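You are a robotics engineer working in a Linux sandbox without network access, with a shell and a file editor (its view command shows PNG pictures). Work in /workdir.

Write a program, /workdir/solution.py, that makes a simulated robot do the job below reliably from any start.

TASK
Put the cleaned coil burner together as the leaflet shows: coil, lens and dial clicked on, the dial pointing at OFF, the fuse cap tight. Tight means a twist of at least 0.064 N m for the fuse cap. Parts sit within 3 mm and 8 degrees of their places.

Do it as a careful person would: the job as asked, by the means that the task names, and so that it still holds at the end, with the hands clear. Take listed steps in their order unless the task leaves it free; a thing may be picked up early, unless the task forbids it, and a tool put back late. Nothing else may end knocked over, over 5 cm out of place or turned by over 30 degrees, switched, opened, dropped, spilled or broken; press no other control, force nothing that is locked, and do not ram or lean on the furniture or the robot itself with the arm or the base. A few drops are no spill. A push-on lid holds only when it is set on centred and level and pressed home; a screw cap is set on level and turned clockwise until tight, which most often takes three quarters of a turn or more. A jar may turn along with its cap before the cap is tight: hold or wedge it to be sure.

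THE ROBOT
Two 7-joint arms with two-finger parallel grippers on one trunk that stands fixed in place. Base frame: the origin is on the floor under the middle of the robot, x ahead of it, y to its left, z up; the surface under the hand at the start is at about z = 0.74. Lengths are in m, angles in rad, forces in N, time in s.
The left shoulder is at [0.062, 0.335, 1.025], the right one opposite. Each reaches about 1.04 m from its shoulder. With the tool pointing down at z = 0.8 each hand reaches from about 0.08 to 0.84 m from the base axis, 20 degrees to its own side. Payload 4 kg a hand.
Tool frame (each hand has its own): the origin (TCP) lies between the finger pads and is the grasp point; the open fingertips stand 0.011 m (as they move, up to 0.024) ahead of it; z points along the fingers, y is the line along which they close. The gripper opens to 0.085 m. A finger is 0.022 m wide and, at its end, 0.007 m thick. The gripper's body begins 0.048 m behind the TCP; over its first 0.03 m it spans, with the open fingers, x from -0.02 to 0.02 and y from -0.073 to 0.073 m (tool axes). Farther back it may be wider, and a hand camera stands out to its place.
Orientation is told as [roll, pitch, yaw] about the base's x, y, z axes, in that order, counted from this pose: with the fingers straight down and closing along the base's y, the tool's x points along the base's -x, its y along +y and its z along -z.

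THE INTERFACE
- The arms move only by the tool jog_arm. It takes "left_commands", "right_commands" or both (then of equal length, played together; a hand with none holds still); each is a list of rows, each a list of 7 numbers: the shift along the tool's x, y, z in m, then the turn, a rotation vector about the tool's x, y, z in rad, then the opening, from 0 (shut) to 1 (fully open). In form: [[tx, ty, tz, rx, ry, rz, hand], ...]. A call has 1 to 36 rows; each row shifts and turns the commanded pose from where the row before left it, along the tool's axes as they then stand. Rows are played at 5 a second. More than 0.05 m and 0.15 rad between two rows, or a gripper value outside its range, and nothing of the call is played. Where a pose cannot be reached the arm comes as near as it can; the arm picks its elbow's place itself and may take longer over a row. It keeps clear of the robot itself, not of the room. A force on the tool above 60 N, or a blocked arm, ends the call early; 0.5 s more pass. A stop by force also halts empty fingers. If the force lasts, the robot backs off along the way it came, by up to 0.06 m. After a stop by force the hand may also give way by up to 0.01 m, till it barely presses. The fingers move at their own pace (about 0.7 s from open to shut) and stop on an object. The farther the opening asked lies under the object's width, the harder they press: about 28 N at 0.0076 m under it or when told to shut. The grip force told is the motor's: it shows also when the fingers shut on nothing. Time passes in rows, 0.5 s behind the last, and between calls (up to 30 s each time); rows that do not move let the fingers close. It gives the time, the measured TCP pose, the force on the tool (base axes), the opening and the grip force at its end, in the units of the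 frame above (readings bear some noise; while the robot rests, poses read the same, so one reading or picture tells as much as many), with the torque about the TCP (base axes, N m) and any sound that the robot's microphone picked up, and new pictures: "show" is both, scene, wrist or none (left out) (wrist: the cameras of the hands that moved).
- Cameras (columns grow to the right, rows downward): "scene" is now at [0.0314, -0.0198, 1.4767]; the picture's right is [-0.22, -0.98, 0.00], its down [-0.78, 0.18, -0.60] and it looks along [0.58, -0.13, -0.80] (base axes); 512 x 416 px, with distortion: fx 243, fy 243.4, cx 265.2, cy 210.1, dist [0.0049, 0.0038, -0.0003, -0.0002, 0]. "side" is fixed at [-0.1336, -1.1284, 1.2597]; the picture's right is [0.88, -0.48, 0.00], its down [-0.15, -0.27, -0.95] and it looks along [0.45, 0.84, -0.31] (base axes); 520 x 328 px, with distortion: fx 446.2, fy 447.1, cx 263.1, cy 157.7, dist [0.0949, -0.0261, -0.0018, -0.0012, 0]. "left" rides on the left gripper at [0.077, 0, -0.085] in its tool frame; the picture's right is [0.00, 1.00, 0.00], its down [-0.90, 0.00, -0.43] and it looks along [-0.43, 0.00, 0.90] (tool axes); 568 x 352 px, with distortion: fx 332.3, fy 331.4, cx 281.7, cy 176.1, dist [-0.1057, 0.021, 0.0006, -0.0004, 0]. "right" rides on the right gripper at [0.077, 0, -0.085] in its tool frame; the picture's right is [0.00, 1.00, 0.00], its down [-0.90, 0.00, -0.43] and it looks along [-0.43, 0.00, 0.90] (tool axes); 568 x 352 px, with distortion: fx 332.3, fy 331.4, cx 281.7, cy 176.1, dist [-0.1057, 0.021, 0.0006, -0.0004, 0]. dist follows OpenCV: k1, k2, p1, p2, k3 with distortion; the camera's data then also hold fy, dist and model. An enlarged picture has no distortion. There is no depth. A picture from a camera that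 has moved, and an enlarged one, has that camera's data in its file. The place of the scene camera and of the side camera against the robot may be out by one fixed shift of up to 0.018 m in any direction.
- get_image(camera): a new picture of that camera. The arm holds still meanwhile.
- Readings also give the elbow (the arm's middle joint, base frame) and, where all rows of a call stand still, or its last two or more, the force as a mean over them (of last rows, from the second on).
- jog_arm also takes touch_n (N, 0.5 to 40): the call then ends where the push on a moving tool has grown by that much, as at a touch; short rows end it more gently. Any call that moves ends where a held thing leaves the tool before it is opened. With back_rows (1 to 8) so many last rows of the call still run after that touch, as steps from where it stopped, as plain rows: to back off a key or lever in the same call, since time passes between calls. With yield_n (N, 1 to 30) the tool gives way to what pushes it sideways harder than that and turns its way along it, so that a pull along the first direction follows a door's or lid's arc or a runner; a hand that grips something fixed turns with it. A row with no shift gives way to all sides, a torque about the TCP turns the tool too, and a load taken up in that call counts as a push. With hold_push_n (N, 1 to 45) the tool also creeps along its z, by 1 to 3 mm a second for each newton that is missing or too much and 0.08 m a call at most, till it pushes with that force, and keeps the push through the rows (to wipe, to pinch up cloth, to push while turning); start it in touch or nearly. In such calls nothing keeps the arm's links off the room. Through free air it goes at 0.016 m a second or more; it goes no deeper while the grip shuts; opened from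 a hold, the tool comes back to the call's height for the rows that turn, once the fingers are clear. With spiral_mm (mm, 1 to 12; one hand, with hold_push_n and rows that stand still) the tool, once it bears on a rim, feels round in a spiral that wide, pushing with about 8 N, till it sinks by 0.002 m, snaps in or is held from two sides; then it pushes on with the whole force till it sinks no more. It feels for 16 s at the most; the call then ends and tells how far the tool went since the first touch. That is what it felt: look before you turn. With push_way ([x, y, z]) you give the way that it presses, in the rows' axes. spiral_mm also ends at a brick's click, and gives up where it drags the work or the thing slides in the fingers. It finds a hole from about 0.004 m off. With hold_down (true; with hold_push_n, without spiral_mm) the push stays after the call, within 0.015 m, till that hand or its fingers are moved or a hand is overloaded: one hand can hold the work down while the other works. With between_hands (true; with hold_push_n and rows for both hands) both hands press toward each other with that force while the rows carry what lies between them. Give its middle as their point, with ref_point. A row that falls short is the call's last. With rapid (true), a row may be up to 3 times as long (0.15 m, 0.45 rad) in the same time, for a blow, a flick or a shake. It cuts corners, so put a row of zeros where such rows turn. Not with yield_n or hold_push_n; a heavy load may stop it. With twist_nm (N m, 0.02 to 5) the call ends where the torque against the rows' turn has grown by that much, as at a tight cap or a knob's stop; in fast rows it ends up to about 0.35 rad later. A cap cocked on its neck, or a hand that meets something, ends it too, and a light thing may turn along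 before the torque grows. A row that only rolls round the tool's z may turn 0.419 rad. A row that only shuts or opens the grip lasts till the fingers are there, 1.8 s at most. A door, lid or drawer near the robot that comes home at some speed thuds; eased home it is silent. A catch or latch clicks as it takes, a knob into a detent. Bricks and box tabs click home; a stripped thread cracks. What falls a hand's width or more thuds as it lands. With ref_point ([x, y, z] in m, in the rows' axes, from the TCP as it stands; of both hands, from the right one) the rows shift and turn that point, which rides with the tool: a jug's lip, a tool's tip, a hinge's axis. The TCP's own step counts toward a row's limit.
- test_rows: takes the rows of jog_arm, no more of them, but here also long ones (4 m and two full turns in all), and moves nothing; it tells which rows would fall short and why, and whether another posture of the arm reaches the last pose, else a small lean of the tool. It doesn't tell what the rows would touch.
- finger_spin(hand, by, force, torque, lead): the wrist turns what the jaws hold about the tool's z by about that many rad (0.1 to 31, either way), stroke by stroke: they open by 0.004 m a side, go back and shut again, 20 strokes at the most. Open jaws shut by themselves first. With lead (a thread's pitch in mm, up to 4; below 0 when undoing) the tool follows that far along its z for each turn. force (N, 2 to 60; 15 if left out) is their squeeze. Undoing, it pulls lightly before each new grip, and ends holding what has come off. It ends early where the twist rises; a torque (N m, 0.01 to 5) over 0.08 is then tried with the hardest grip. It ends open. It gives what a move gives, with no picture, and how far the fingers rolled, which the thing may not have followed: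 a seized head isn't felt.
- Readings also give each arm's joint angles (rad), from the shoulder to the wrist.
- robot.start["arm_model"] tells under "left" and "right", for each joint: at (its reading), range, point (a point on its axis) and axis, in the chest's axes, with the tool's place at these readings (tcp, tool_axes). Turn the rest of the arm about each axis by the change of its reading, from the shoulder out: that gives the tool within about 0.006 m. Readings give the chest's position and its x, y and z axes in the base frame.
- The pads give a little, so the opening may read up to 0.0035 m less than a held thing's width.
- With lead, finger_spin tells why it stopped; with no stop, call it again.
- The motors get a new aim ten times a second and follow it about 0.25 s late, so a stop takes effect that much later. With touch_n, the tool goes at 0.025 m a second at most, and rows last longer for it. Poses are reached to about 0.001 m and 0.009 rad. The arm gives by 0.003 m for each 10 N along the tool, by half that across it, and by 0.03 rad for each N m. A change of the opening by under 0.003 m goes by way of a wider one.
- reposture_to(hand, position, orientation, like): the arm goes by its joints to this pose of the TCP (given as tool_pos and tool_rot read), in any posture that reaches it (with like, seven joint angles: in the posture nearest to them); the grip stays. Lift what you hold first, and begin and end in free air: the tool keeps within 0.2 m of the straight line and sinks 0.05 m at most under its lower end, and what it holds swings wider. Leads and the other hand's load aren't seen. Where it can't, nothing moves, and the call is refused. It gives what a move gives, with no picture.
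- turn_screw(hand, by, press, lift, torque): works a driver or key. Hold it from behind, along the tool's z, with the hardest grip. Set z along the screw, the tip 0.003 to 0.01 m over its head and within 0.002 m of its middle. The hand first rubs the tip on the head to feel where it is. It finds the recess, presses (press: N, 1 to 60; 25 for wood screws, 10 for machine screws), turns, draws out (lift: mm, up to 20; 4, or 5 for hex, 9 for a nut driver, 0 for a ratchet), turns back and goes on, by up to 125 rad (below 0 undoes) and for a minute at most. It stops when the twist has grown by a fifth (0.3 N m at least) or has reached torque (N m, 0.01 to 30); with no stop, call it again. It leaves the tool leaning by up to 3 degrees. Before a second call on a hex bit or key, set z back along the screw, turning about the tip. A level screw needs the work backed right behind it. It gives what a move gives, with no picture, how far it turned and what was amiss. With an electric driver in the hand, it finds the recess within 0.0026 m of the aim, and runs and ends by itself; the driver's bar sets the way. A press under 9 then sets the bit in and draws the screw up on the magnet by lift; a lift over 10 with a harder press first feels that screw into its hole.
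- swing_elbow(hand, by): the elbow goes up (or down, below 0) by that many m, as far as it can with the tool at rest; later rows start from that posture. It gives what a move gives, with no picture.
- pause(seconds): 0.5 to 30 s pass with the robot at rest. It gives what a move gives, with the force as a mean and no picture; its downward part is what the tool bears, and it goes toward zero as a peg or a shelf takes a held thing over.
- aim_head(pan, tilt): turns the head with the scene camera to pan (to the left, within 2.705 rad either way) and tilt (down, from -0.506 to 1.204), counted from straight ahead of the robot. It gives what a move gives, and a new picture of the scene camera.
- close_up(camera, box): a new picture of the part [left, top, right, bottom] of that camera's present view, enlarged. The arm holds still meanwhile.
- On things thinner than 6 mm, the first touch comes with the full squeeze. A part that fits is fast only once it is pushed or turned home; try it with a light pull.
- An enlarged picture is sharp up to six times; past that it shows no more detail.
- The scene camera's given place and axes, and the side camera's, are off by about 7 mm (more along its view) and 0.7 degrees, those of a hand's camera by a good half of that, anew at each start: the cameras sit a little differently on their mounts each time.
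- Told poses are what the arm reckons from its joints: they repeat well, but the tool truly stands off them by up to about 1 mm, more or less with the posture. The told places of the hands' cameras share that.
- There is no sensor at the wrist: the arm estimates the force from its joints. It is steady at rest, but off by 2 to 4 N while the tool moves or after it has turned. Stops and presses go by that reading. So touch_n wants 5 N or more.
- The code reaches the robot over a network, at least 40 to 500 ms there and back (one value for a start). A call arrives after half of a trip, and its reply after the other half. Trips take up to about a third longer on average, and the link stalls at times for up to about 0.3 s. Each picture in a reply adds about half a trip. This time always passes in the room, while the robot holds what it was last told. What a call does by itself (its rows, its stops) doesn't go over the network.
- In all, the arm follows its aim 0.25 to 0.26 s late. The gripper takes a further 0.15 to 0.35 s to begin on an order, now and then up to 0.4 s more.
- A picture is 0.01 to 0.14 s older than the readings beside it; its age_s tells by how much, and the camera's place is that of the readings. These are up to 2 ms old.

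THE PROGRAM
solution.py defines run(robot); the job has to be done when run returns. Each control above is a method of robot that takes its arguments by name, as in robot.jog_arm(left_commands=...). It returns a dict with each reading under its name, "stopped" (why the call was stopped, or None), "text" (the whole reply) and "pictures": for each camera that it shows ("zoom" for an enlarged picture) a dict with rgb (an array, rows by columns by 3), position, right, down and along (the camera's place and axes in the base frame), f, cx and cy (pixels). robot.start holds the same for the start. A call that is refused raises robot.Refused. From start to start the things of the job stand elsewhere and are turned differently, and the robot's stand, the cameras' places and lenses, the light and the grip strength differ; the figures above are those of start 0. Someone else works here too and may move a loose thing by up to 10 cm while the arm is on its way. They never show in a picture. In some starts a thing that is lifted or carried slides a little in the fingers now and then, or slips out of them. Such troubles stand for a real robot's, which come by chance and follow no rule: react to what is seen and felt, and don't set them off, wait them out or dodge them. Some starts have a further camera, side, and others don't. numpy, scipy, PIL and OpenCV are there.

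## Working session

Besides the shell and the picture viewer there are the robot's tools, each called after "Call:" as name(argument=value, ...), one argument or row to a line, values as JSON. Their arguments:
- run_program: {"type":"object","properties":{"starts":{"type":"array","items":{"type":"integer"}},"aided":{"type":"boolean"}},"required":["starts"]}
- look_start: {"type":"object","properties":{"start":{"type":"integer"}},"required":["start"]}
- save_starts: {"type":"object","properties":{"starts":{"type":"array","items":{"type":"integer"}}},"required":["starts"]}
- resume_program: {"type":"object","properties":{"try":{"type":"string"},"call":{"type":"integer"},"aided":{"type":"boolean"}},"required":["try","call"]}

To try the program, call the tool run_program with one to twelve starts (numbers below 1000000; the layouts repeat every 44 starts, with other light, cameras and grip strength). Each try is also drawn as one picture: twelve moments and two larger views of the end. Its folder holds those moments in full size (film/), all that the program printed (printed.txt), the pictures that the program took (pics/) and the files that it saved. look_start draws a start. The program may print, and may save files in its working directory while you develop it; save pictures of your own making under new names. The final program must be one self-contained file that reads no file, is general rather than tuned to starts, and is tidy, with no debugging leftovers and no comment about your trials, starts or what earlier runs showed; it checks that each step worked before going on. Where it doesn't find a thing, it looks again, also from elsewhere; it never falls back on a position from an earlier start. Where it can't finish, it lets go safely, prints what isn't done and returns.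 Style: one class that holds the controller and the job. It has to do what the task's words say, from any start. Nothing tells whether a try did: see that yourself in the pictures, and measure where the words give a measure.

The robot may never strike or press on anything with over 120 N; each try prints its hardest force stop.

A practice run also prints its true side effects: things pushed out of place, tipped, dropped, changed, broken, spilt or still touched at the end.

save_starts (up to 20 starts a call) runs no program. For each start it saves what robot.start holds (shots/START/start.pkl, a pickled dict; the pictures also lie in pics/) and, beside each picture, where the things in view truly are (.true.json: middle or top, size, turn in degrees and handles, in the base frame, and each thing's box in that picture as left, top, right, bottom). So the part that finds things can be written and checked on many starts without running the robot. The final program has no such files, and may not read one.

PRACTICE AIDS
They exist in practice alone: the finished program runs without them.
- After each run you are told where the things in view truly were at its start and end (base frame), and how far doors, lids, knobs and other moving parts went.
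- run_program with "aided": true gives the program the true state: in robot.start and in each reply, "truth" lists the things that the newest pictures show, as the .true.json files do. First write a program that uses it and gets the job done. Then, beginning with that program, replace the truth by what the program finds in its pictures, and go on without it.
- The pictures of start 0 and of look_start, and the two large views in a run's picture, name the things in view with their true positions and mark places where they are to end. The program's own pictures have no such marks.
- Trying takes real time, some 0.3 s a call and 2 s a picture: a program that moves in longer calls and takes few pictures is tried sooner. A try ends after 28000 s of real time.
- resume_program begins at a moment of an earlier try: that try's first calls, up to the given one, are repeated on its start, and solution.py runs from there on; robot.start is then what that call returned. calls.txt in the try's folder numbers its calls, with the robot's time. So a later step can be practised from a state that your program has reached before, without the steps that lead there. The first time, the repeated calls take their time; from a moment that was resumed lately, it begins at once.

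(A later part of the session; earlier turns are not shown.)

Call:
run_program(
  starts=[0,1,2,3],
  aided=true,
)

```text
start 0: the program ran to its end; ended at 719 s after 316 calls; force stops 0; side effects: none; picture: runs/011_start0/film.png
truly, at the start (base frame, m): drip bowl middle [0.347, 0.138, 0.759], turned 119.0 degrees; trim ring middle [0.521, 0.104, 0.755], turned -90.0 degrees; crumb tray middle [0.372, -0.36, 0.762], turned -6.0 degrees; heating coil middle [0.554, -0.272, 0.76], turned -54.0 degrees; heat dial middle [0.333, -0.096, 0.76], turned -35.0 degrees; lamp lens middle [0.347, 0.022, 0.757], turned -14.0 degrees; fuse cap middle [0.364, -0.192, 0.763], turned -70.0 degrees; sesame tin middle [0.556, -0.46, 0.759], turned -82.0 degrees; starch packet middle [0.471, -0.503, 0.758], turned -85.0 degrees; ginger tin middle [0.561, -0.54, 0.76], turned -102.0 degrees; mirin flask middle [0.391, -0.505, 0.756], turned -94.0 degrees; coil burner middle [0.502, -0.096, 0.784], turned -90.0 degrees; tamari flask middle [0.316, -0.505, 0.756], turned -87.0 degrees; bamboo board middle [0.451, -0.096, 0.752], turned -90.0 degrees; brown carton left top flap middle [0.496, -0.675, 0.748], turned to 0.0 degrees (shut 90.0, open 0.0); white cruet middle [0.666, 0.119, 0.778], turned -50.0 degrees
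truly, at the end (base frame, m): drip bowl middle [0.524, -0.097, 0.787], turned 118.0 degrees; trim ring middle [0.523, -0.096, 0.805], turned -114.0 degrees; crumb tray middle [0.521, -0.132, 0.773], turned -91.0 degrees; heating coil middle [0.521, -0.097, 0.808], turned -92.0 degrees; heat dial middle [0.422, -0.094, 0.811], turned -91.0 degrees; lamp lens middle [0.423, -0.04, 0.808], turned -37.0 degrees; fuse cap middle [0.422, -0.148, 0.823], turned -71.0 degrees; dinner tray middle [0.394, 0.384, 0.749], turned -90.0 degrees; mirin flask middle [0.391, -0.505, 0.756], turned -94.0 degrees; tamari flask middle [0.316, -0.505, 0.756], turned -87.0 degrees; starch packet middle [0.471, -0.503, 0.758], turned -85.0 degrees; sesame tin middle [0.556, -0.46, 0.759], turned -82.0 degrees; blue napkin middle [0.594, 0.354, 0.761], its own corners [[0.541, 0.468, 0.741], [0.585, 0.364, 0.741], [0.635, 0.258, 0.741], [0.639, 0.41, 0.742]], 21% lying open; ginger tin middle [0.561, -0.54, 0.76], turned -102.0 degrees; coil burner middle [0.499, -0.096, 0.784], turned -91.0 degrees; brown carton left bottom flap middle [0.336, -0.675, 0.748], turned to 0.0 degrees (shut 90.0, open 0.0)
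truly, parts that move: brown carton left top flap turns from 90 (shut) to 0 (open) degrees: 0 at the start, 0 to 0 on the way, 0 at the end; brown carton left wall turns from 90 (shut) to 0 (open) degrees: 2 at the start, 2 to 2 on the way, 2 at the end; brown carton left bottom flap turns from 90 (shut) to 0 (open) degrees: 0 at the start, 0 to 0 on the way, 0 at the end
The trim ring: it no longer lies where it was seen.
The heating coil: stopped in row 8 (right hand): the held thing left the tool; the commanded pose is now the measured one.
The heating coil: stopped in row 10 (right hand): the held thing left the tool; the commanded pose is now the measured one.
The burner is assembled.

start 1: the program ran to its end; ended at 547 s after 264 calls; force stops 0; side effects: none; picture: runs/011_start1/film.png
truly, at the start (base frame, m): drip bowl middle [0.356, 0.204, 0.759], turned -90.0 degrees; trim ring middle [0.536, 0.232, 0.755], turned 11.0 degrees; fuse middle [0.331, -0.131, 0.766], turned -90.0 degrees; crumb tray middle [0.336, -0.248, 0.762], turned -50.0 degrees; heating coil middle [0.567, -0.162, 0.76], turned 174.0 degrees; heat dial middle [0.348, -0.009, 0.76], turned 5.0 degrees; lamp lens middle [0.351, 0.056, 0.757], turned -95.0 degrees; fuse cap middle [0.263, -0.05, 0.753], turned -164.0 degrees; sesame tin middle [0.556, -0.36, 0.759], turned -82.0 degrees; starch packet middle [0.471, -0.403, 0.758], turned -85.0 degrees; mirin flask middle [0.391, -0.405, 0.756], turned -94.0 degrees; ginger tin middle [0.561, -0.44, 0.76], turned -102.0 degrees; coil burner middle [0.502, 0.004, 0.784], turned -90.0 degrees; tamari flask middle [0.316, -0.405, 0.756], turned -87.0 degrees; bamboo board middle [0.451, 0.004, 0.752],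 turned -90.0 degrees; white cruet middle [0.666, 0.219, 0.778], turned -50.0 degrees
truly, at the end (base frame, m): drip bowl middle [0.526, 0.004, 0.787], turned -113.0 degrees; trim ring middle [0.527, 0.004, 0.805], turned -12.0 degrees; fuse middle [0.425, -0.05, 0.816], turned -92.0 degrees; crumb tray middle [0.526, -0.029, 0.773], turned -90.0 degrees; heating coil middle [0.524, 0.003, 0.808], turned -91.0 degrees; heat dial middle [0.425, 0.004, 0.811], turned -90.0 degrees; lamp lens middle [0.425, 0.058, 0.808], turned -97.0 degrees; fuse cap middle [0.425, -0.05, 0.823], turned 172.0 degrees; mirin flask middle [0.391, -0.405, 0.756], turned -94.0 degrees; tamari flask middle [0.316, -0.405, 0.756], turned -87.0 degrees; starch packet middle [0.471, -0.403, 0.758], turned -85.0 degrees; dinner tray middle [0.394, 0.484, 0.749], turned -90.0 degrees; sesame tin middle [0.556, -0.36, 0.759], turned -82.0 degrees; ginger tin middle [0.561, -0.44, 0.76], turned -102.0 degrees; brown carton left bottom flap middle [0.336, -0.575, 0.748], turned to 0.0 degrees (shut 90.0, open 0.0); brown carton left wall middle [0.416, -0.575, 0.748], turned to 2.0 degrees (shut 90.0, open 0.0)
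truly, parts that move: brown carton left bottom flap turns from 90 (shut) to 0 (open) degrees: 0 at the start, 0 to 0 on the way, 0 at the end; brown carton left wall turns from 90 (shut) to 0 (open) degrees: 2 at the start, 2 to 2 on the way, 2 at the end; brown carton left top flap turns from 90 (shut) to 0 (open) degrees: 0 at the start, 0 to 0 on the way, 0 at the end
The burner is assembled.

start 2: the program ran to its end; ended at 523 s after 265 calls; force stops 0; side effects: none; picture: runs/011_start2/film.png
truly, at the start (base frame, m): drip bowl middle [0.28, 0.126, 0.759], turned -22.0 degrees; trim ring middle [0.471, 0.154, 0.755], turned -90.0 degrees; fuse middle [0.281, -0.181, 0.766], turned -90.0 degrees; crumb tray middle [0.295, -0.287, 0.762], turned -146.0 degrees; heating coil middle [0.476, -0.214, 0.76], turned -16.0 degrees; heat dial middle [0.269, -0.031, 0.76], turned 65.0 degrees; lamp lens middle [0.239, 0.015, 0.757], turned 144.0 degrees; fuse cap middle [0.263, -0.142, 0.763], turned -48.0 degrees; sesame tin middle [0.506, -0.41, 0.759], turned -82.0 degrees; starch packet middle [0.421, -0.453, 0.758], turned -85.0 degrees; mirin flask middle [0.341, -0.455, 0.756], turned -94.0 degrees; ginger tin middle [0.511, -0.49, 0.76], turned -102.0 degrees; coil burner middle [0.452, -0.046, 0.784], turned -90.0 degrees; tamari flask middle [0.266, -0.455, 0.756], turned -87.0 degrees; white cruet middle [0.616, 0.169, 0.778], turned -50.0 degrees; green teacup middle [0.624, 0.089, 0.773], turned -90.0 degrees
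truly, at the end (base frame, m): drip bowl middle [0.474, -0.043, 0.787], turned -24.0 degrees; trim ring middle [0.474, -0.044, 0.805], turned -114.0 degrees; fuse middle [0.281, -0.181, 0.766], turned -90.0 degrees; crumb tray middle [0.471, -0.083, 0.773], turned -91.0 degrees; heating coil middle [0.471, -0.044, 0.808], turned -91.0 degrees; heat dial middle [0.269, -0.031, 0.76], turned 65.0 degrees; lamp lens middle [0.239, 0.015, 0.757], turned 144.0 degrees; fuse cap middle [0.263, -0.142, 0.763], turned -48.0 degrees; mirin flask middle [0.341, -0.455, 0.756], turned -94.0 degrees; starch packet middle [0.421, -0.453, 0.758], turned -85.0 degrees; dinner tray middle [0.344, 0.434, 0.749], turned -90.0 degrees; tamari flask middle [0.266, -0.455, 0.756], turned -87.0 degrees; sesame tin middle [0.506, -0.41, 0.759], turned -82.0 degrees; blue napkin middle [0.544, 0.404, 0.761], its own corners [[0.491, 0.518, 0.741], [0.535, 0.414, 0.741], [0.585, 0.308, 0.741], [0.589, 0.46, 0.742]], 21% lying open; ginger tin middle [0.511, -0.49, 0.76], turned -102.0 degrees; brown carton left wall middle [0.366, -0.625, 0.748], turned to 2.0 degrees (shut 90.0, open 0.0)
truly, parts that move: brown carton left wall turns from 90 (shut) to 0 (open) degrees: 2 at the start, 2 to 2 on the way, 2 at the end; brown carton left bottom flap turns from 90 (shut) to 0 (open) degrees: 0 at the start, 0 to 0 on the way, 0 at the end
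The crumb tray: it is not seen on its seat.
The crumb tray: no grip on it is within reach.
The crumb tray: no grip on it is within reach.
The crumb tray: a pose was out of the arm's reach.
The crumb tray: no grip on it is within reach.
The crumb tray: a pose was out of the arm's reach.
The crumb tray: a pose was out of the arm's reach.
The crumb tray: a pose was out of the arm's reach.
The crumb tray: a pose was out of the arm's reach.
The crumb tray: a pose was out of the arm's reach.
Stopped: no way was found to fit the crumb tray.
Not fitted: crumb tray, heat dial, lamp lens, fuse, fuse cap.

start 3: the program ran to its end; ended at 589 s after 298 calls; force stops 0; side effects: none; picture: runs/011_start3/film.png
truly, at the start (base frame, m): drip bowl middle [0.37, 0.296, 0.759], turned -177.0 degrees; trim ring middle [0.537, 0.276, 0.755], turned 94.0 degrees; fuse middle [0.331, -0.081, 0.766], turned -90.0 degrees; crumb tray middle [0.354, -0.2, 0.762], turned 35.0 degrees; heating coil middle [0.54, -0.128, 0.76], turned 5.0 degrees; heat dial middle [0.29, 0.04, 0.76], turned 80.0 degrees; lamp lens middle [0.3, 0.162, 0.757], turned 37.0 degrees; fuse cap middle [0.34, 0.021, 0.763], turned 82.0 degrees; coil burner middle [0.502, 0.054, 0.784], turned -90.0 degrees; bamboo board middle [0.451, 0.054, 0.752], turned -90.0 degrees; sesame tin middle [0.556, -0.31, 0.759], turned -82.0 degrees; yellow shaker middle [0.661, 0.339, 0.766], turned -90.0 degrees; white cruet middle [0.666, 0.269, 0.778], turned -50.0 degrees; starch packet middle [0.471, -0.353, 0.758], turned -85.0 degrees; dinner tray middle [0.394, 0.534, 0.749], turned -90.0 degrees; mirin flask middle [0.391, -0.355, 0.756], turned -94.0 degrees
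truly, at the end (base frame, m): drip bowl middle [0.527, 0.053, 0.787], turned 161.0 degrees; trim ring middle [0.525, 0.054, 0.805], turned 70.0 degrees; fuse middle [0.424, 0.0, 0.816], turned -68.0 degrees; crumb tray middle [0.526, 0.021, 0.773], turned -90.0 degrees; heating coil middle [0.524, 0.053, 0.808], turned -90.0 degrees; heat dial middle [0.425, 0.054, 0.811], turned -90.0 degrees; lamp lens middle [0.425, 0.108, 0.807], turned 40.0 degrees; fuse cap middle [0.425, 0.0, 0.823], turned 84.0 degrees; mirin flask middle [0.391, -0.355, 0.756], turned -94.0 degrees; tamari flask middle [0.316, -0.355, 0.756], turned -87.0 degrees; starch packet middle [0.471, -0.353, 0.758], turned -85.0 degrees; dinner tray middle [0.394, 0.534, 0.749], turned -90.0 degrees; brown carton left bottom flap middle [0.336, -0.525, 0.748], turned to 0.0 degrees (shut 90.0, open 0.0); brown carton left wall middle [0.416, -0.525, 0.748], turned to 2.0 degrees (shut 90.0, open 0.0); ginger tin middle [0.561, -0.39, 0.76], turned -102.0 degrees; brown carton front bottom flap middle [0.332, -0.555, 0.742], turned to 0.0 degrees (shut 90.0, open 0.0)
truly, parts that move: brown carton left bottom flap turns from 90 (shut) to 0 (open) degrees: 0 at the start, 0 to 0 on the way, 0 at the end; brown carton left wall turns from 90 (shut) to 0 (open) degrees: 2 at the start, 2 to 2 on the way, 2 at the end; brown carton front bottom flap turns from 90 (shut) to 0 (open) degrees: 0 at the start, 0 to 0 on the way, 0 at the end; brown carton left top flap turns from 90 (shut) to 0 (open) degrees: 0 at the start, 0 to 0 on the way, 0 at the end
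The burner is assembled.
```

```bash
cd /workdir; grep -v "TRUTH\|close_up\|CAND" runs/011_start1/trace.txt | cut -c1-210 | sed 's/ q \[[^]]*\]//' | head -230
```

```text
1 park<get_bearings t3.5 l [359.6, 379.7, 1080.2] [0.0, 0.002, 1.199] F [1.5, -0.3, -0.4] o 0.0852 0.1  
2 park<get_bearings t7.1 r [360.3, -379.9, 1079.8] [0.0, -0.002, -1.202] F [0.6, -1.2, -2.8] o 0.0852 0.1  
3 get_bearings t8.5 r [360.1, -380.3, 1079.8] [0.0, -0.002, -1.201] F [1.0, -1.8, -2.7] o 0.0852 0.0 {'pan': 0.0, 'tilt': 1.05} 
10 set_jaw<sight_fingers<calibrat t22.0 l [359.8, 379.8, 1079.9] [0.0, 0.002, 1.197] F [2.1, 1.2, -0.1] o 0.03 0.1  
12 set_jaw<sight_fingers<calibrat t24.0 l [359.8, 379.8, 1079.8] [0.0, 0.002, 1.197] F [2.3, 1.4, -0.3] o 0.0852 0.0  
  CAL left 0.90 [ 0.69 -3.35 -0.42  1.87  1.78  7.5 ]
15 calibrate<use<locate<get_beari t27.6 l [360.4, 259.8, 1010.3] [0.0, 0.0, 1.197] F [2.0, -0.1, 1.9] o 0.0852 0.1  
16 set_jaw<sight_fingers<calibrat t29.3 l [360.4, 259.9, 1010.4] [0.0, 0.002, 1.197] F [1.9, -0.3, 1.9] o 0.0296 0.0  
18 set_jaw<sight_fingers<calibrat t31.8 l [360.4, 259.9, 1010.4] [0.0, 0.002, 1.197] F [2.0, -0.3, 1.7] o 0.0852 0.0  
  CAL left 0.79 [ 0.77 -3.35 -0.43  1.96  4.71  7.65]
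21 calibrate<use<locate<get_beari t35.1 l [360.9, 140.2, 939.7] [0.0, 0.002, 1.197] F [1.5, -0.6, 0.8] o 0.0852 0.0  
22 set_jaw<sight_fingers<calibrat t36.9 l [360.9, 140.4, 939.9] [0.0, 0.002, 1.197] F [1.5, -0.3, 0.7] o 0.0296 0.0  
24 set_jaw<sight_fingers<calibrat t38.9 l [360.9, 140.4, 939.9] [0.0, 0.002, 1.197] F [1.3, -0.4, 0.9] o 0.0852 0.0  
  CAL left 0.95 [ 0.71 -3.34 -0.43  2.29  2.11  8.18]
27 look_at<inspect<locate<get_bea t43.0 l [519.0, -7.3, 972.6] [-0.002, -0.005, 1.105] F [-0.3, -0.6, 0.4] o 0.0852 0.0  
  REC 29 burner [502.3 4.2 749.9 h-0.0 t0.0] 0.81 err(0.3 0.2 -0.1 t0 h-0) 1.4s
30 use<get_bearings t50.4 l [361.8, 380.4, 1079.6] [0.0, 0.002, 1.197] F [3.3, 0.3, 0.8] o 0.0852 0.0  
31 park<use<get_bearings t52.4 l [360.4, 380.3, 1079.8] [0.0, 0.002, 1.197] F [3.6, 0.4, -0.5] o 0.0852 0.0  
39 look_at<inspect<locate<try_to_ t88.4 l [345.7, 180.8, 958.1] [0.0, -0.003, 1.279] F [2.3, -0.4, 0.4] o 0.0852 0.0  
  REC 41 drip bowl [356.2 203.9 749.9 h-0.0 t0.0] 0.97 err(0.2 -0.1 0.4 t0) 0.3s
42 can_pass<plan<try_to_fit<insta test_rows  every row is in reach
  PLAN drip bowl left cost 0.01 seat True yaw 1.18 tilt 0.00 yaw 0.78 tilt 0.00 2.3s
43 pick<try_to_fit<install t93.3 l [356.2, 204.0, 824.9] [0.0, 0.002, 1.181] F [4.0, -1.2, 2.7] o 0.0612 0.1  
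44 advance<pick<try_to_fit<instal t95.3 l [356.5, 203.5, 800.1] [-0.002, 0.002, 1.181] F [-1.3, 0.2, -1.6] o 0.0612 0.0 {'touch_n': 11} 
45 pick<try_to_fit<install t96.7 l [356.4, 203.5, 800.1] [-0.004, 0.002, 1.182] F [-1.5, 0.1, -1.8] o 0.0612 0.1  
  HOVER 46 drip bowl 0.97 t0 err(0.4 -0.1 0.5 t0)
47 advance<pick<try_to_fit<instal t99.5 l [356.2, 204.1, 777.9] [-0.002, 0.002, 1.182] F [-0.5, 0.3, 1.0] o 0.0612 0.1 {'touch_n': 11} 
48 set_jaw<pick<try_to_fit<instal t101.5 l [356.0, 204.1, 778.2] [-0.002, 0.002, 1.182] F [-1.2, -0.2, -0.1] o 0.05 25.5  
49 carry_to<lower_on<try_to_fit<i t106.1 l [525.7, 3.5, 856.7] [0.006, -0.002, 0.789] F [-2.4, 0.8, -1.0] o 0.05 25.4  
  GRIP 50 drip bowl 0.92/0.92 [-0.2, -0.1, -0.4, 0.1, 2.2, -0.0] err(-0.1 -0.2 -0.5 t0)
51 advance<carry_to<lower_on<try_ t108.8 l [525.6, 3.5, 843.3] [0.006, -0.002, 0.79] F [0.8, -0.9, -0.1] o 0.05 25.5 {'touch_n': 11} 
52 lower_on<try_to_fit<install t110.4 l [526.4, 4.5, 842.3] [-0.002, 0.005, 0.782] F [1.7, -1.3, -1.1] o 0.05 25.9  
  BURN 53 0.95 err(0.0 0.3 0.0 t0 h-0)
  GRIP 54 drip bowl 0.94/0.94 [0.0, -0.0, -0.0, -0.2, 0.3, 0.0] err(0.3 -0.4 0.1 t0)
55 advance<lower_on<try_to_fit<in t117.1 l [526.4, 3.6, 806.2] [-0.003, 0.0, 0.782] F [-0.9, 0.7, 8.1] o 0.05 26.0 {'touch_n': 11} 
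  LOWERED drip bowl [24.6 -0.6 28.4 h44.6 t0.1] snap False
56 set_jaw<release<try_to_fit<ins t119.2 l [526.2, 3.7, 806.1] [-0.002, 0.0, 0.782] F [0.8, 0.5, 2.0] o 0.058 0.1  
57 release<try_to_fit<install t121.0 l [525.7, 4.2, 896.5] [-0.003, 0.0, 0.782] F [0.1, 0.9, -1.9] o 0.058 0.0  
58 look_at<out_of_place<try_to_fi t123.0 l [488.0, -12.6, 951.8] [0.0, 0.003, 1.033] F [0.6, 1.3, 0.0] o 0.0852 0.1  
  BURN 59 0.83 err(0.3 0.1 -0.1 t0 h-0)
  SITS 60 drip bowl True 0.81 [0.3 -0.3 0.5 h-0.0 t0.1] seat err(0.3 0.1 0.4 t0)
61 look_at<inspect<locate<try_to_ t126.8 l [535.7, 210.2, 955.1] [-0.005, -0.002, 1.489] F [0.6, 1.3, -1.2] o 0.0852 0.1  
  REC 63 trim ring [536.3 232.0 749.7 h0.0 t0.0] 0.98 err(0.3 -0.0 0.2 t0) 0.2s
64 can_pass<plan<try_to_fit<insta test_rows  every row is in reach
  PLAN trim ring left cost 0.07 seat True yaw 1.57 tilt 0.00 yaw 1.18 tilt 0.00 3.5s
65 pick<try_to_fit<install t132.2 l [603.4, 231.1, 824.4] [0.006, -0.001, 1.573] F [1.7, 1.3, 1.7] o 0.0232 0.1  
66 advance<pick<try_to_fit<instal t134.5 l [602.9, 231.6, 794.6] [0.004, -0.001, 1.573] F [0.1, 1.0, -0.3] o 0.0232 0.0 {'touch_n': 11} 
67 pick<try_to_fit<install t136.0 l [603.5, 231.9, 795.5] [-0.004, 0.005, 1.57] F [-0.5, -0.2, -0.3] o 0.0232 0.0  
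  HOVER 68 trim ring 0.98 t0 err(0.4 0.4 0.4 t0)
69 advance<pick<try_to_fit<instal t138.5 l [603.6, 232.4, 777.7] [-0.002, 0.003, 1.57] F [-0.1, 1.8, 2.2] o 0.0232 0.0 {'touch_n': 11} 
70 set_jaw<pick<try_to_fit<instal t139.9 l [603.8, 232.3, 778.1] [-0.002, 0.003, 1.572] F [0.4, 1.7, 2.2] o 0.0128 25.8  
71 carry_to<lower_on<try_to_fit<i t144.5 l [587.2, -21.5, 856.7] [-0.002, 0.002, 1.18] F [0.7, 1.3, -3.7] o 0.0128 25.7  
  GRIP 72 trim ring 0.83/0.83 [0.9, -0.4, -0.1, -0.1, -1.5, -0.0] err(0.5 0.3 -0.2 t0)
73 advance<carry_to<lower_on<try_ t147.0 l [587.6, -21.5, 841.1] [-0.002, 0.002, 1.182] F [-2.0, -1.0, -0.5] o 0.0128 25.5 {'touch_n': 11} 
74 lower_on<try_to_fit<install t148.6 l [587.7, -20.6, 841.6] [-0.002, 0.002, 1.182] F [-2.2, -1.1, 0.4] o 0.0128 26.0  
  BURN 75 0.90 err(0.1 0.2 0.3 t0 h-1)
  GRIP 76 trim ring 0.82/0.82 [0.0, -0.0, 0.1, 0.7, 0.8, 0.0] err(-0.4 0.2 -0.5 t0)
77 align<lower_on<try_to_fit<inst t151.3 l [587.8, -21.9, 841.7] [0.005, 0.005, 1.166] F [-1.4, -1.2, 0.1] o 0.0128 25.9  
78 advance<lower_on<try_to_fit<in t154.4 l [588.2, -21.7, 830.2] [0.003, 0.005, 1.166] F [1.4, 0.3, 2.4] o 0.0128 25.5 {'touch_n': 11} ["stopped in row 11 (left hand): TOUCH"]
79 advance<lower_on<try_to_fit<in t156.2 l [588.2, -21.7, 830.0] [0.005, 0.004, 1.166] F [-2.7, 2.0, 9.5] o 0.0128 25.6 {'touch_n': 11} 
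  LOWERED trim ring [24.4 -0.1 51.9 h-112.7 t0.4] snap False
80 set_jaw<release<try_to_fit<ins t158.3 l [588.1, -21.7, 830.1] [0.005, 0.005, 1.166] F [0.1, 0.2, -0.2] o 0.0208 0.1  
81 release<try_to_fit<install t159.9 l [588.1, -21.5, 893.7] [0.003, 0.005, 1.166] F [-1.9, 0.4, -0.3] o 0.0208 0.0  
82 look_at<out_of_place<try_to_fi t162.1 l [488.0, -13.1, 952.5] [-0.002, -0.002, 1.032] F [-0.7, 0.7, 1.4] o 0.0852 0.0  
  BURN 83 0.82 err(0.3 -0.2 -0.1 t0 h-0)
  SITS 84 trim ring True 0.90 [0.8 -0.4 -0.3 h0.0 t0.2] seat err(-0.6 -0.2 0.4 t0)
85 use<locate<try_to_fit<install t166.3 l [361.3, 380.7, 1080.9] [-0.002, 0.0, 1.194] F [-1.5, 0.1, 1.5] o 0.0852 0.0  
86 park<use<locate<try_to_fit<ins t167.3 l [359.9, 380.0, 1080.2] [0.002, -0.004, 1.202] F [-1.7, 0.3, 0.7] o 0.0852 0.1  
87 set_jaw<sight_fingers<calibrat t169.1 r [360.0, -379.9, 1080.0] [0.0, -0.002, -1.201] F [1.0, -1.1, -3.7] o 0.03 0.1  
89 set_jaw<sight_fingers<calibrat t171.3 r [360.0, -379.9, 1080.0] [0.0, -0.002, -1.201] F [0.9, -1.9, -3.4] o 0.0852 0.1  
  CAL right 0.98 [  0.81   0.83   1.51  -0.62 -10.06  -1.2 ]
92 look_at<inspect<locate<try_to_ t176.0 r [567.9, -142.7, 958.2] [-0.004, 0.0, -1.386] F [1.9, -3.4, -2.4] o 0.0852 0.1  
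  REC 94 heating coil [568.0 -164.3 750.0 h-96.5 t0.0] 0.83 err(-0.9 0.2 -0.5 t0 h-0) 0.4s
95 can_pass<plan<try_to_fit<insta test_rows  every row is in reach
  PLAN heating coil right cost 0.06 seat True yaw 3.03 tilt 0.00 yaw -1.57 tilt 0.00 0.9s
96 pick<try_to_fit<install t182.5 r [568.4, -164.7, 824.7] [0.002, 0.003, 3.032] F [1.7, -2.8, -2.0] o 0.0308 0.1  
97 advance<pick<try_to_fit<instal t184.5 r [568.0, -164.3, 802.3] [0.002, 0.004, 3.033] F [0.5, 1.7, 0.2] o 0.0308 0.0 {'touch_n': 11} 
98 pick<try_to_fit<install t185.9 r [568.0, -164.4, 801.6] [0.0, 0.004, 3.025] F [0.3, -0.5, -1.4] o 0.0308 0.0  
  HOVER 99 heating coil 0.73 t0 err(-0.7 0.1 -0.7 t0 h1)
100 advance<pick<try_to_fit<instal t188.8 r [568.4, -164.1, 779.6] [0.0, 0.004, 3.025] F [-0.7, 1.3, 3.5] o 0.0308 0.1 {'touch_n': 11} 
101 set_jaw<pick<try_to_fit<instal t190.3 r [568.4, -164.2, 779.7] [0.0, 0.005, 3.025] F [0.6, -0.7, 3.3] o 0.02 25.4  
102 carry_to<lower_on<try_to_fit<i t194.9 r [526.4, 3.8, 859.7] [-0.008, 0.009, -1.574] F [-2.0, 1.9, 0.7] o 0.02 26.7  
  GRIP 103 heating coil 0.56/0.56 [-0.3, 0.0, -0.2, -0.2, -9.9, -4.4] err(-0.0 -1.6 0.1 t0 h0)
104 advance<carry_to<lower_on<try_ t197.8 r [525.8, 3.8, 845.8] [-0.008, 0.009, -1.576] F [1.0, 0.8, -0.9] o 0.02 26.2 {'touch_n': 11} 
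105 lower_on<try_to_fit<install t199.4 r [526.9, 4.0, 846.2] [0.0, 0.017, -1.576] F [0.9, 0.4, -1.4] o 0.02 25.7  
  BURN 106 0.85 err(-0.2 -0.8 -0.3 t0 h-0)
  GRIP 107 heating coil 0.60/0.60 [0.2, -0.0, 0.1, -0.5, 11.0, -3.2] err(-0.4 -1.6 -0.2 t1 h0)
108 align<lower_on<try_to_fit<inst t202.4 r [526.3, 3.2, 845.0] [0.002, 0.0, -1.585] F [1.2, -0.9, -0.9] o 0.02 25.9  
109 advance<lower_on<try_to_fit<in t205.7 r [525.9, 3.9, 827.6] [0.0, 0.002, -1.583] F [-1.3, -1.0, 5.5] o 0.02 25.3 {'touch_n': 11} ['heard: snap']
  LOWERED heating coil [24.0 0.4 48.2 h0.1 t0.1] snap True
110 set_jaw<release<try_to_fit<ins t207.4 r [525.9, 3.9, 827.6] [0.0, 0.002, -1.583] F [0.1, 0.9, -2.0] o 0.0276 0.0  
111 release<try_to_fit<install t209.0 r [525.8, 3.7, 895.7] [0.002, 0.004, -1.583] F [-0.1, -1.1, -0.3] o 0.0276 0.0  
112 look_at<out_of_place<try_to_fi t211.4 r [487.2, 0.6, 951.2] [-0.002, 0.0, -1.049] F [0.0, 2.1, -0.8] o 0.0848 0.1  
  BURN 113 0.81 err(-0.1 -0.6 -0.7 t0 h-0)
  SITS 114 heating coil True 0.73 [0.2 0.1 0.5 h-0.4 t0.4] seat err(-0.4 -1.8 -0.9 t0 h1)
115 look_at<inspect<locate<try_to_ t215.5 r [330.4, -224.9, 961.3] [0.005, -0.003, -1.394] F [-0.5, 0.4, -1.3] o 0.0852 0.0  
  REC 117 crumb tray [372.6 -291.4 749.6 h39.7 t0.0] 0.87 err(0.2 0.4 -0.4 t0 h-0) 1.6s
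118 can_pass<plan<try_to_fit<insta test_rows  every row is in reach
  PLAN crumb tray right cost 0.03 seat True yaw -0.88 tilt 0.00 yaw -1.57 tilt 0.00 1.4s
119 pick<try_to_fit<install t221.5 r [373.8, -293.9, 823.8] [0.0, 0.002, -0.885] F [-1.3, 1.9, 1.2] o 0.0512 0.0  
120 advance<pick<try_to_fit<instal t223.3 r [374.7, -294.4, 806.4] [0.0, 0.002, -0.887] F [0.2, 0.6, -0.8] o 0.0512 0.1 {'touch_n': 11} 
121 pick<try_to_fit<install t224.7 r [374.9, -294.7, 805.4] [0.0, 0.002, -0.878] F [-0.2, -0.5, 0.1] o 0.0508 0.1  
  HOVER 122 crumb tray 0.86 t0 err(0.3 -0.1 -0.4 t0 h-0)
123 advance<pick<try_to_fit<instal t227.6 r [374.5, -294.1, 781.2] [0.0, 0.002, -0.878] F [0.6, 0.5, 0.6] o 0.0508 0.1 {'touch_n': 11} 
124 set_jaw<pick<try_to_fit<instal t229.5 r [374.6, -294.1, 781.4] [0.0, 0.002, -0.878] F [0.9, -0.3, 0.7] o 0.04 25.7  
125 carry_to<slide_in<try_to_fit<i t233.1 r [526.3, -211.3, 860.8] [-0.004, -0.003, -1.572] F [0.4, -0.9, -1.4] o 0.04 26.0  
  GRIP 126 crumb tray 0.76/0.76 [0.1, -0.1, 0.7, 0.6, 16.0, 1.4] err(-0.5 -1.4 -0.9 t0 h-0)
127 advance<carry_to<slide_in<try_ t237.9 r [525.9, -211.2, 794.9] [-0.004, -0.003, -1.571] F [-0.1, 0.3, 0.7] o 0.04 25.9 {'touch_n': 11} 
128 slide_in<try_to_fit<install t239.5 r [525.9, -211.1, 795.9] [0.005, -0.012, -1.571] F [0.0, 0.5, -1.8] o 0.04 25.9  
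  GRIP 129 crumb tray 0.81/0.81 [-0.1, -0.0, 0.2, 0.4, 2.1, 0.3] err(0.2 -1.8 -0.7 t1 h-0)
131 advance<push_tray<slide_in<try t243.1 r [525.3, -192.2, 795.4] [0.005, -0.012, -1.571] F [0.5, 1.6, -0.7] o 0.04 25.5 {'touch_n': 11} 
  PUSH 19 slid 0.3 [23.9 -193.4 13.4 h-0.1 t0.3] err(-0.6 -1.9 -0.1 t1 h-0)
134 advance<push_tray<slide_in<try t247.2 r [525.7, -149.3, 796.1] [0.005, -0.012, -1.571] F [-0.7, -0.5, 0.7] o 0.04 26.0 {'touch_n': 11} 
  PUSH 43 slid 0.0 [24.2 -150.5 14.1 h-0.1 t0.3] err(-0.2 -2.0 -0.4 t1 h-0)
137 advance<push_tray<slide_in<try t251.4 r [525.5, -101.6, 796.1] [0.005, -0.014, -1.571] F [-1.4, -2.3, -4.1] o 0.04 25.3 {'touch_n': 11} 
  PUSH 48 slid 0.0 [23.8 -102.9 14.1 h-0.1 t0.3] err(-0.4 -1.3 -0.5 t1 h-0)
140 advance<push_tray<slide_in<try t254.4 r [525.7, -89.7, 796.0] [0.005, -0.016, -1.571] F [0.6, -1.9, 1.5] o 0.04 25.5 {'touch_n': 11} 
  PUSH 14 slid 0.1 [24.0 -91.2 14.0 h-0.1 t0.2] err(-0.2 -1.5 -0.7 t1 h-0)
142 set_jaw<release<try_to_fit<ins t256.8 r [525.8, -89.7, 795.6] [0.007, -0.014, -1.57] F [0.0, 0.9, 1.4] o 0.048 0.0  
143 release<try_to_fit<install t258.8 r [525.6, -87.6, 900.8] [0.007, -0.012, -1.571] F [0.4, 0.7, 2.5] o 0.048 0.0  
144 look_at<out_of_place<try_to_fi t261.8 r [488.0, 1.0, 950.7] [-0.003, 0.002, -1.045] F [-0.8, 2.6, 1.9] o 0.0852 0.1  
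  BURN 145 0.86 err(-0.3 -0.4 -0.6 t0 h-0)
  SITS 146 crumb tray True 1.00 [0.1 -0.1 -1.0 h0.1 t0.3] seat err(-0.3 -0.4 0.9 t0 h-0)
147 look_at<inspect<locate<try_to_ t265.2 r [330.9, 8.1, 959.2] [0.001, 0.002, -0.85] F [-1.1, 2.4, 2.6] o 0.0852 0.1  
  REC 149 heat dial [348.3 -10.3 748.0 h95.6 t0.0] 0.88 err(0.3 -1.3 -2.3 t0 h1) 0.4s
150 can_pass<plan<try_to_fit<insta test_rows  every row is in reach
  PLAN heat dial right cost 0.42 seat True yaw -2.26 tilt 0.22 yaw 2.35 tilt 0.22 3.8s
151 pick<try_to_fit<install t273.3 r [346.0, -13.6, 824.2] [0.005, 0.215, -2.259] F [1.0, 0.6, 0.2] o 0.0432 0.1  
152 advance<pick<try_to_fit<instal t275.2 r [346.0, -13.2, 803.0] [0.005, 0.217, -2.259] F [-0.7, -0.3, -0.6] o 0.0432 0.0 {'touch_n': 11} 
153 pick<try_to_fit<install t276.7 r [346.2, -13.2, 802.1] [0.0, 0.224, -2.26] F [-2.1, -3.2, -0.2] o 0.0432 0.1  
  HOVER 154 heat dial 0.82 t0 err(-0.2 -0.2 0.4 t0 h0)
155 align<pick<try_to_fit<install t278.7 r [345.3, -12.2, 805.5] [0.0, 0.224, -2.26] F [-0.5, -1.3, -1.0] o 0.0432 0.0  
156 advance<pick<try_to_fit<instal t281.1 r [344.8, -11.6, 781.0] [0.0, 0.224, -2.258] F [0.8, 0.9, 0.9] o 0.0432 0.1 {'touch_n': 11} 
157 set_jaw<pick<try_to_fit<instal t283.0 r [345.0, -12.1, 780.7] [-0.005, 0.22, -2.26] F [0.1, 0.6, 0.3] o 0.0308 25.9  
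158 carry_to<lower_on<try_to_fit<i t287.2 r [421.7, 6.9, 859.7] [-0.005, 0.227, 2.356] F [1.2, 0.8, 0.6] o 0.0308 25.8  
  GRIP 159 heat dial 0.69/0.69 [-0.1, -0.1, 0.1, 0.1, 8.6, -0.3] err(0.6 -0.7 0.4 t0 h0)
160 advance<carry_to<lower_on<try_ t289.8 r [421.8, 6.7, 848.0] [-0.005, 0.227, 2.358] F [0.5, -0.9, -1.7] o 0.0308 25.8 {'touch_n': 11} 
161 lower_on<try_to_fit<install t291.4 r [422.1, 6.8, 847.2] [-0.003, 0.209, 2.353] F [0.4, 0.3, -1.9] o 0.0308 26.2  
  BURN 162 0.73 err(0.5 -0.6 -0.3 t0 h-0)
  GRIP 163 heat dial 0.71/0.71 [-0.0, -0.0, -0.0, -0.1, -3.4, 0.9] err(0.6 -0.7 0.8 t1 h-0)
164 align<lower_on<try_to_fit<inst t294.0 r [423.0, 5.7, 848.2] [-0.003, 0.209, 2.353] F [-0.5, 0.8, -0.8] o 0.0308 25.6  
165 advance<lower_on<try_to_fit<in t297.2 r [422.9, 5.9, 831.5] [-0.005, 0.215, 2.353] F [-2.0, 0.1, 8.1] o 0.0308 25.8 {'touch_n': 11} ['heard: snap']
  LOWERED heat dial [-76.9 -0.1 51.6 h-0.1 t0.0] snap True
166 set_jaw<release<try_to_fit<ins t299.2 r [422.9, 5.9, 831.5] [-0.005, 0.215, 2.353] F [-0.9, -0.5, -1.1] o 0.0392 0.0  
167 release<try_to_fit<install t300.9 r [423.0, 5.4, 894.9] [-0.005, 0.215, 2.351] F [0.0, -1.2, -1.2] o 0.0392 0.1  
168 look_at<out_of_place<try_to_fi t307.1 r [488.2, 0.1, 951.7] [-0.002, 0.0, -1.051] F [-2.0, 1.6, 0.0] o 0.0848 0.1  
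  BURN 169 0.79 err(-0.3 -0.9 -0.7 t0 h-0)
  SITS 170 heat dial True 0.92 [0.3 0.1 0.7 h-0.6 t0.3] seat err(-0.3 -0.8 -1.1 t0 h-0)
171 look_at<inspect<locate<try_to_ t310.7 r [332.8, 71.8, 956.3] [0.002, 0.0, -0.768] F [-2.0, 0.5, 0.2] o 0.0848 0.1  
  REC 173 lamp lens [351.4 55.2 749.1 h1.2 t0.0] 0.98 err(0.4 -0.8 -0.7 t0) 0.5s
174 can_pass<plan<try_to_fit<insta test_rows  every row is in reach
  PLAN lamp lens right cost 0.01 seat True yaw -0.37 tilt 0.00 yaw -0.39 tilt 0.00 8.9s
175 pick<try_to_fit<install t319.6 r [351.8, 56.1, 823.6] [-0.005, 0.0, -0.372] F [-2.5, 3.8, 2.2] o 0.0276 0.1  
176 advance<pick<try_to_fit<instal t321.8 r [351.6, 55.7, 798.3] [-0.003, 0.0, -0.372] F [0.5, 1.0, -0.1] o 0.0276 0.2 {'touch_n': 11} 
177 pick<try_to_fit<install t323.2 r [351.2, 54.4, 797.7] [0.005, 0.003, -0.373] F [-0.5, 0.8, -2.0] o 0.0276 0.2  
  HOVER 178 lamp lens 1.00 t0 err(0.1 -0.6 0.4 t0)
179 advance<pick<try_to_fit<instal t326.0 r [350.8, 55.1, 777.8] [0.005, 0.003, -0.372] F [0.0, 0.0, 2.0] o 0.0276 0.1 {'touch_n': 11} 
180 set_jaw<pick<try_to_fit<instal t327.4 r [350.8, 55.2, 778.0] [0.005, 0.003, -0.372] F [0.4, 0.2, 2.0] o 0.0164 25.6  
181 carry_to<lower_on<try_to_fit<i t330.1 r [425.1, 56.9, 856.6] [0.002, 0.004, -0.389] F [0.3, 0.9, 1.1] o 0.0164 25.7  
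  GRIP 182 lamp lens 0.60/0.63 [-0.5, 0.1, -0.9, -0.1, 17.3, 0.0] err(0.5 -1.3 -1.8 t0)
183 advance<carry_to<lower_on<try_ t332.7 r [425.0, 57.3, 840.1] [0.002, 0.004, -0.389] F [1.2, -0.6, -0.6] o 0.0164 25.5 {'touch_n': 11} 
184 lower_on<try_to_fit<install t334.4 r [423.2, 57.7, 840.4] [0.008, -0.014, -0.398] F [-0.1, -1.0, -0.7] o 0.0164 25.1  
  BURN 185 0.76 err(-0.2 -0.7 0.0 t0 h0)
  GRIP 186 lamp lens 0.65/0.68 [0.0, -0.0, -0.1, -0.0, 4.5, 0.1] err(0.4 -0.8 -1.1 t1)
187 advance<lower_on<try_to_fit<in t338.8 r [424.5, 57.6, 826.1] [0.01, -0.014, -0.398] F [1.5, -2.1, 5.9] o 0.0164 25.8 {'touch_n': 11} ['heard: snap']
  LOWERED lamp lens [-76.2 54.1 49.3 h-22.8 t0.4] snap True
188 set_jaw<release<try_to_fit<ins t340.6 r [424.4, 57.6, 825.9] [0.009, -0.012, -0.396] F [1.4, 2.0, 0.0] o 0.0248 0.0  
189 release<try_to_fit<install t342.2 r [423.0, 58.6, 896.8] [0.005, -0.018, -0.398] F [1.0, -0.4, 0.7] o 0.0248 0.2  
190 look_at<out_of_place<try_to_fi t344.9 r [488.1, -0.1, 951.2] [-0.002, 0.0, -1.047] F [1.0, 0.6, -0.3] o 0.0852 0.1  
  BURN 191 0.83 err(0.0 -0.6 -0.6 t0 h-0)
  SITS 192 lamp lens True 1.00 [0.2 0.1 0.5 h-0.0 t0.2] seat err(0.1 -0.6 -1.3 t0)
193 look_at<inspect<locate<try_to_ t348.7 r [319.0, -111.4, 964.5] [0.002, 0.0, -1.056] F [0.3, -0.3, 0.1] o 0.0852 0.1  
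  REC 195 fuse [331.8 -133.3 744.6 h1.4 t0.0] 0.86 err(0.8 -2.3 -5.4 t0) 0.4s
196 can_pass<plan<try_to_fit<insta test_rows  every row is in reach
  PLAN fuse right cost 0.00 seat True yaw -1.15 tilt 0.00 yaw -1.18 tilt 0.00 1.4s
197 pick<try_to_fit<install t354.5 r [331.1, -132.8, 824.2] [0.0, 0.0, -1.156] F [2.4, -1.1, 0.8] o 0.0172 0.0  
198 advance<pick<try_to_fit<instal t356.1 r [331.2, -133.7, 811.5] [0.0, 0.0, -1.156] F [-0.3, -0.7, -1.2] o 0.0172 0.0 {'touch_n': 11} 
199 pick<try_to_fit<install t357.5 r [332.4, -132.8, 810.6] [0.0, 0.0, -1.156] F [0.3, -1.0, -0.5] o 0.0172 0.1  
  HOVER 200 fuse 0.88 t0 err(0.7 -2.3 -3.5 t0)
201 align<pick<try_to_fit<install t359.5 r [331.5, -133.8, 812.6] [0.0, 0.0, -1.156] F [-0.7, -0.1, -0.7] o 0.0172 0.1  
202 advance<pick<try_to_fit<instal t361.7 r [331.4, -133.6, 791.0] [0.0, 0.0, -1.156] F [0.7, -0.2, 0.7] o 0.0172 0.1 {'touch_n': 11} 
203 set_jaw<pick<try_to_fit<instal t363.1 r [331.4, -133.5, 791.3] [0.0, 0.0, -1.147] F [1.4, 0.6, 0.2] o 0.006 25.3  
204 carry_to<lower_on<try_to_fit<i t366.5 r [425.7, -51.3, 874.1] [0.0, 0.0, -1.173] F [-0.2, 0.3, -0.2] o 0.006 24.9  
  GRIP 205 fuse 0.87/0.90 [0.2, 0.1, -0.2, -1.2, 34.0, 0.6] err(0.8 -2.9 -3.7 t0)
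206 advance<carry_to<lower_on<try_ t368.7 r [425.5, -51.1, 867.6] [0.0, -0.002, -1.173] F [-0.2, 2.7, -0.6] o 0.006 24.7 {'touch_n': 11} 
207 lower_on<try_to_fit<install t370.4 r [424.7, -49.4, 866.5] [0.0, -0.03, -1.175] F [0.1, 1.7, 0.6] o 0.006 24.5  
  BURN 208 0.89 err(-0.1 -0.5 -0.5 t0 h-0)
  GRIP 209 fuse 0.82/0.85 [0.2, -0.0, -0.2, -0.8, 1.7, 0.5] err(1.1 -3.2 -4.0 t2)
210 advance<lower_on<try_to_fit<in t374.2 r [425.2, -50.2, 857.4] [0.0, -0.031, -1.175] F [0.2, -1.9, 1.5] o 0.006 25.0 {'touch_n': 11} ["stopped in row 9 (right hand): TOUCH"]
211 advance<lower_on<try_to_fit<in t376.0 r [424.9, -49.3, 857.5] [0.0, -0.031, -1.175] F [0.4, -0.9, 0.0] o 0.006 24.8 {'touch_n': 11} ["stopped in row 5 (right hand): TOUCH"]
212 lower_on<try_to_fit<install t377.6 r [423.8, -49.5, 867.1] [-0.004, -0.038, -1.173] F [-0.9, -0.3, -0.3] o 0.006 24.4  
  BURN 213 0.89 err(0.0 -0.6 -0.1 t0 h-0)
  GRIP 214 fuse 0.78/0.83 [-0.8, -0.2, 0.0, 2.2, -24.8, -0.2] err(1.3 -3.1 -3.3 t4)
215 align<lower_on<try_to_fit<inst t380.4 r [425.0, -50.2, 867.1] [-0.002, -0.011, -1.173] F [-0.3, 1.1, -1.1] o 0.006 24.9  
216 advance<lower_on<try_to_fit<in t384.1 r [425.3, -50.7, 842.0] [-0.002, -0.012, -1.175] F [0.7, -4.2, 4.2] o 0.006 24.9 {'touch_n': 11} 
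  LOWERED fuse [-76.5 -55.0 47.7 h-67.7 t0.1] snap False
217 set_jaw<release<try_to_fit<ins t385.9 r [425.3, -50.7, 841.9] [-0.002, -0.012, -1.173] F [-1.0, -1.1, 1.4] o 0.014 0.0  
218 release<try_to_fit<install t387.3 r [424.5, -50.5, 898.8] [0.0, -0.011, -1.173] F [0.1, -0.4, 0.2] o 0.014 0.0  
219 look_at<out_of_place<try_to_fi t389.6 r [488.3, 1.3, 951.2] [0.002, 0.0, -1.046] F [0.3, 0.8, 1.5] o 0.0852 0.1  
  BURN 220 0.85 err(-0.0 -0.2 -0.8 t0 h-0)
  SITS 221 fuse True 0.96 [-0.1 -0.0 1.4 h0.0 t0.2] seat err(-0.1 -0.1 -0.8 t0)
222 look_at<inspect<locate<try_to_ t393.6 r [239.0, -36.4, 963.7] [0.003, 0.004, -0.733] F [1.1, 3.0, 0.6] o 0.0852 0.1  
  REC 224 fuse cap [263.0 -50.5 740.4 h4.4 t0.0] 0.98 err(0.1 -0.5 0.9 t0) 0.3s
225 can_pass<plan<try_to_fit<insta test_rows  every row is in reach
  PLAN fuse cap right cost 0.24 seat True yaw 0.08 tilt 0.22 yaw -0.39 tilt 0.22 2.3s
226 pick<try_to_fit<install t399.3 r [258.2, -51.0, 823.2] [-0.007, -0.216, 0.077] F [-0.3, 1.9, 2.0] o 0.034 0.0  
227 advance<pick<try_to_fit<instal t401.1 r [258.9, -50.2, 803.8] [-0.007, -0.218, 0.077] F [0.3, 0.6, 1.6] o 0.034 0.0 {'touch_n': 11} 
228 pick<try_to_fit<install t402.5 r [259.3, -51.4, 803.9] [0.002, -0.218, 0.075] F [-0.2, -0.1, -0.1] o 0.034 0.0  
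  HOVER 229 fuse cap 1.00 t0 err(0.1 -0.7 1.4 t0)
230 advance<pick<try_to_fit<instal t405.4 r [260.0, -50.9, 775.8] [0.002, -0.218, 0.075] F [0.4, 1.1, 0.0] o 0.034 0.0 {'touch_n': 11} 
231 set_jaw<pick<try_to_fit<instal t406.8 r [260.1, -50.8, 776.1] [0.002, -0.218, 0.075] F [-0.1, 1.1, 0.5] o 0.0224 25.8  
232 carry_to<lower_on<try_to_fit<i t410.8 r [422.2, -49.6, 878.9] [0.005, -0.223, -0.396] F [0.5, 0.4, -0.1] o 0.0224 24.9  
  GRIP 233 fuse cap 0.80/0.83 [-0.2, -0.0, 0.5, 0.1, -12.2, -0.6] err(-0.1 -0.7 0.8 t0)
234 advance<carry_to<lower_on<try_ t412.9 r [421.9, -49.8, 871.6] [0.003, -0.223, -0.396] F [0.4, -0.8, 0.2] o 0.0224 25.9 {'touch_n': 11} 
235 lower_on<try_to_fit<install t414.5 r [422.1, -48.4, 871.8] [0.005, -0.204, -0.396] F [0.0, -1.8, -1.1] o 0.0224 26.1  
  BURN 236 0.88 err(0.1 -0.5 -0.4 t0 h-0)
  GRIP 237 fuse cap 0.82/0.82 [0.0, -0.0, -0.0, 0.5, -1.5, -1.9] err(-0.1 -0.5 0.6 t1)
238 align<lower_on<try_to_fit<inst t417.0 r [422.3, -49.5, 872.0] [0.005, -0.204, -0.396] F [2.0, -1.1, 0.2] o 0.0224 26.1  
239 advance<lower_on<try_to_fit<in t421.1 r [422.4, -49.4, 848.9] [0.004, -0.204, -0.396] F [-0.7, -0.2, 0.1] o 0.0224 25.4 {'touch_n': 11} ["stopped in row 17 (right hand): TOUCH"]
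240 advance<lower_on<try_to_fit<in t422.7 r [422.4, -49.4, 848.9] [0.005, -0.204, -0.396] F [0.3, 0.8, 0.1] o 0.0224 26.0 {'touch_n': 11} ["stopped in row 4 (right hand): TOUCH"]
  LOWERED fuse cap [-77.1 -54.0 63.7 h-22.3 t0.1] snap False
241 set_jaw<release<try_to_fit<ins t424.1 r [422.4, -49.4, 848.8] [0.004, -0.204, -0.396] F [-0.4, 0.7, -0.1] o 0.0308 0.3  
242 release<try_to_fit<install t425.5 r [422.7, -49.0, 899.7] [0.005, -0.204, -0.396] F [-0.6, 0.7, 0.8] o 0.0304 0.2  
243 screw_down<try_to_fit<install t428.7 r [424.6, -50.9, 873.9] [-0.002, -0.003, -1.278] F [-0.4, -1.1, -0.6] o 0.0336 0.1  
  BURN 244 0.87 err(0.1 -0.1 -0.2 t0 h-0)
245 advance<screw_down<try_to_fit< t431.6 r [424.5, -50.4, 849.5] [-0.002, -0.003, -1.278] F [0.6, -0.3, -1.8] o 0.0336 0.0 {'touch_n': 11} 
246 align<screw_down<try_to_fit<in t433.0 r [425.4, -50.0, 849.6] [-0.002, -0.003, -1.278] F [0.2, -1.3, -1.1] o 0.0336 0.1  
247 screw_down<try_to_fit<install t456.4 r [424.9, -50.5, 849.2] [0.005, -0.005, 1.145] F [1.0, -1.0, -0.7] o 0.0352 0.0 {'by': 7.0, 'force': 15, 'torque': 0.12, 'lead': 1.25} ['fi
248 screw_down<try_to_fit<install t488.9 r [424.8, -50.2, 849.1] [-0.002, -0.01, 0.422] F [0.6, 1.6, 0.5] o 0.0348 0.0 {'by': 7.0, 'force': 15, 'torque': 0.12, 'lead': 1.25} ['fing
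249 align<screw_down<try_to_fit<in t490.3 r [424.8, -49.9, 845.9] [0.002, -0.002, 0.423] F [1.5, 2.3, 0.4] o 0.0348 0.0  
```

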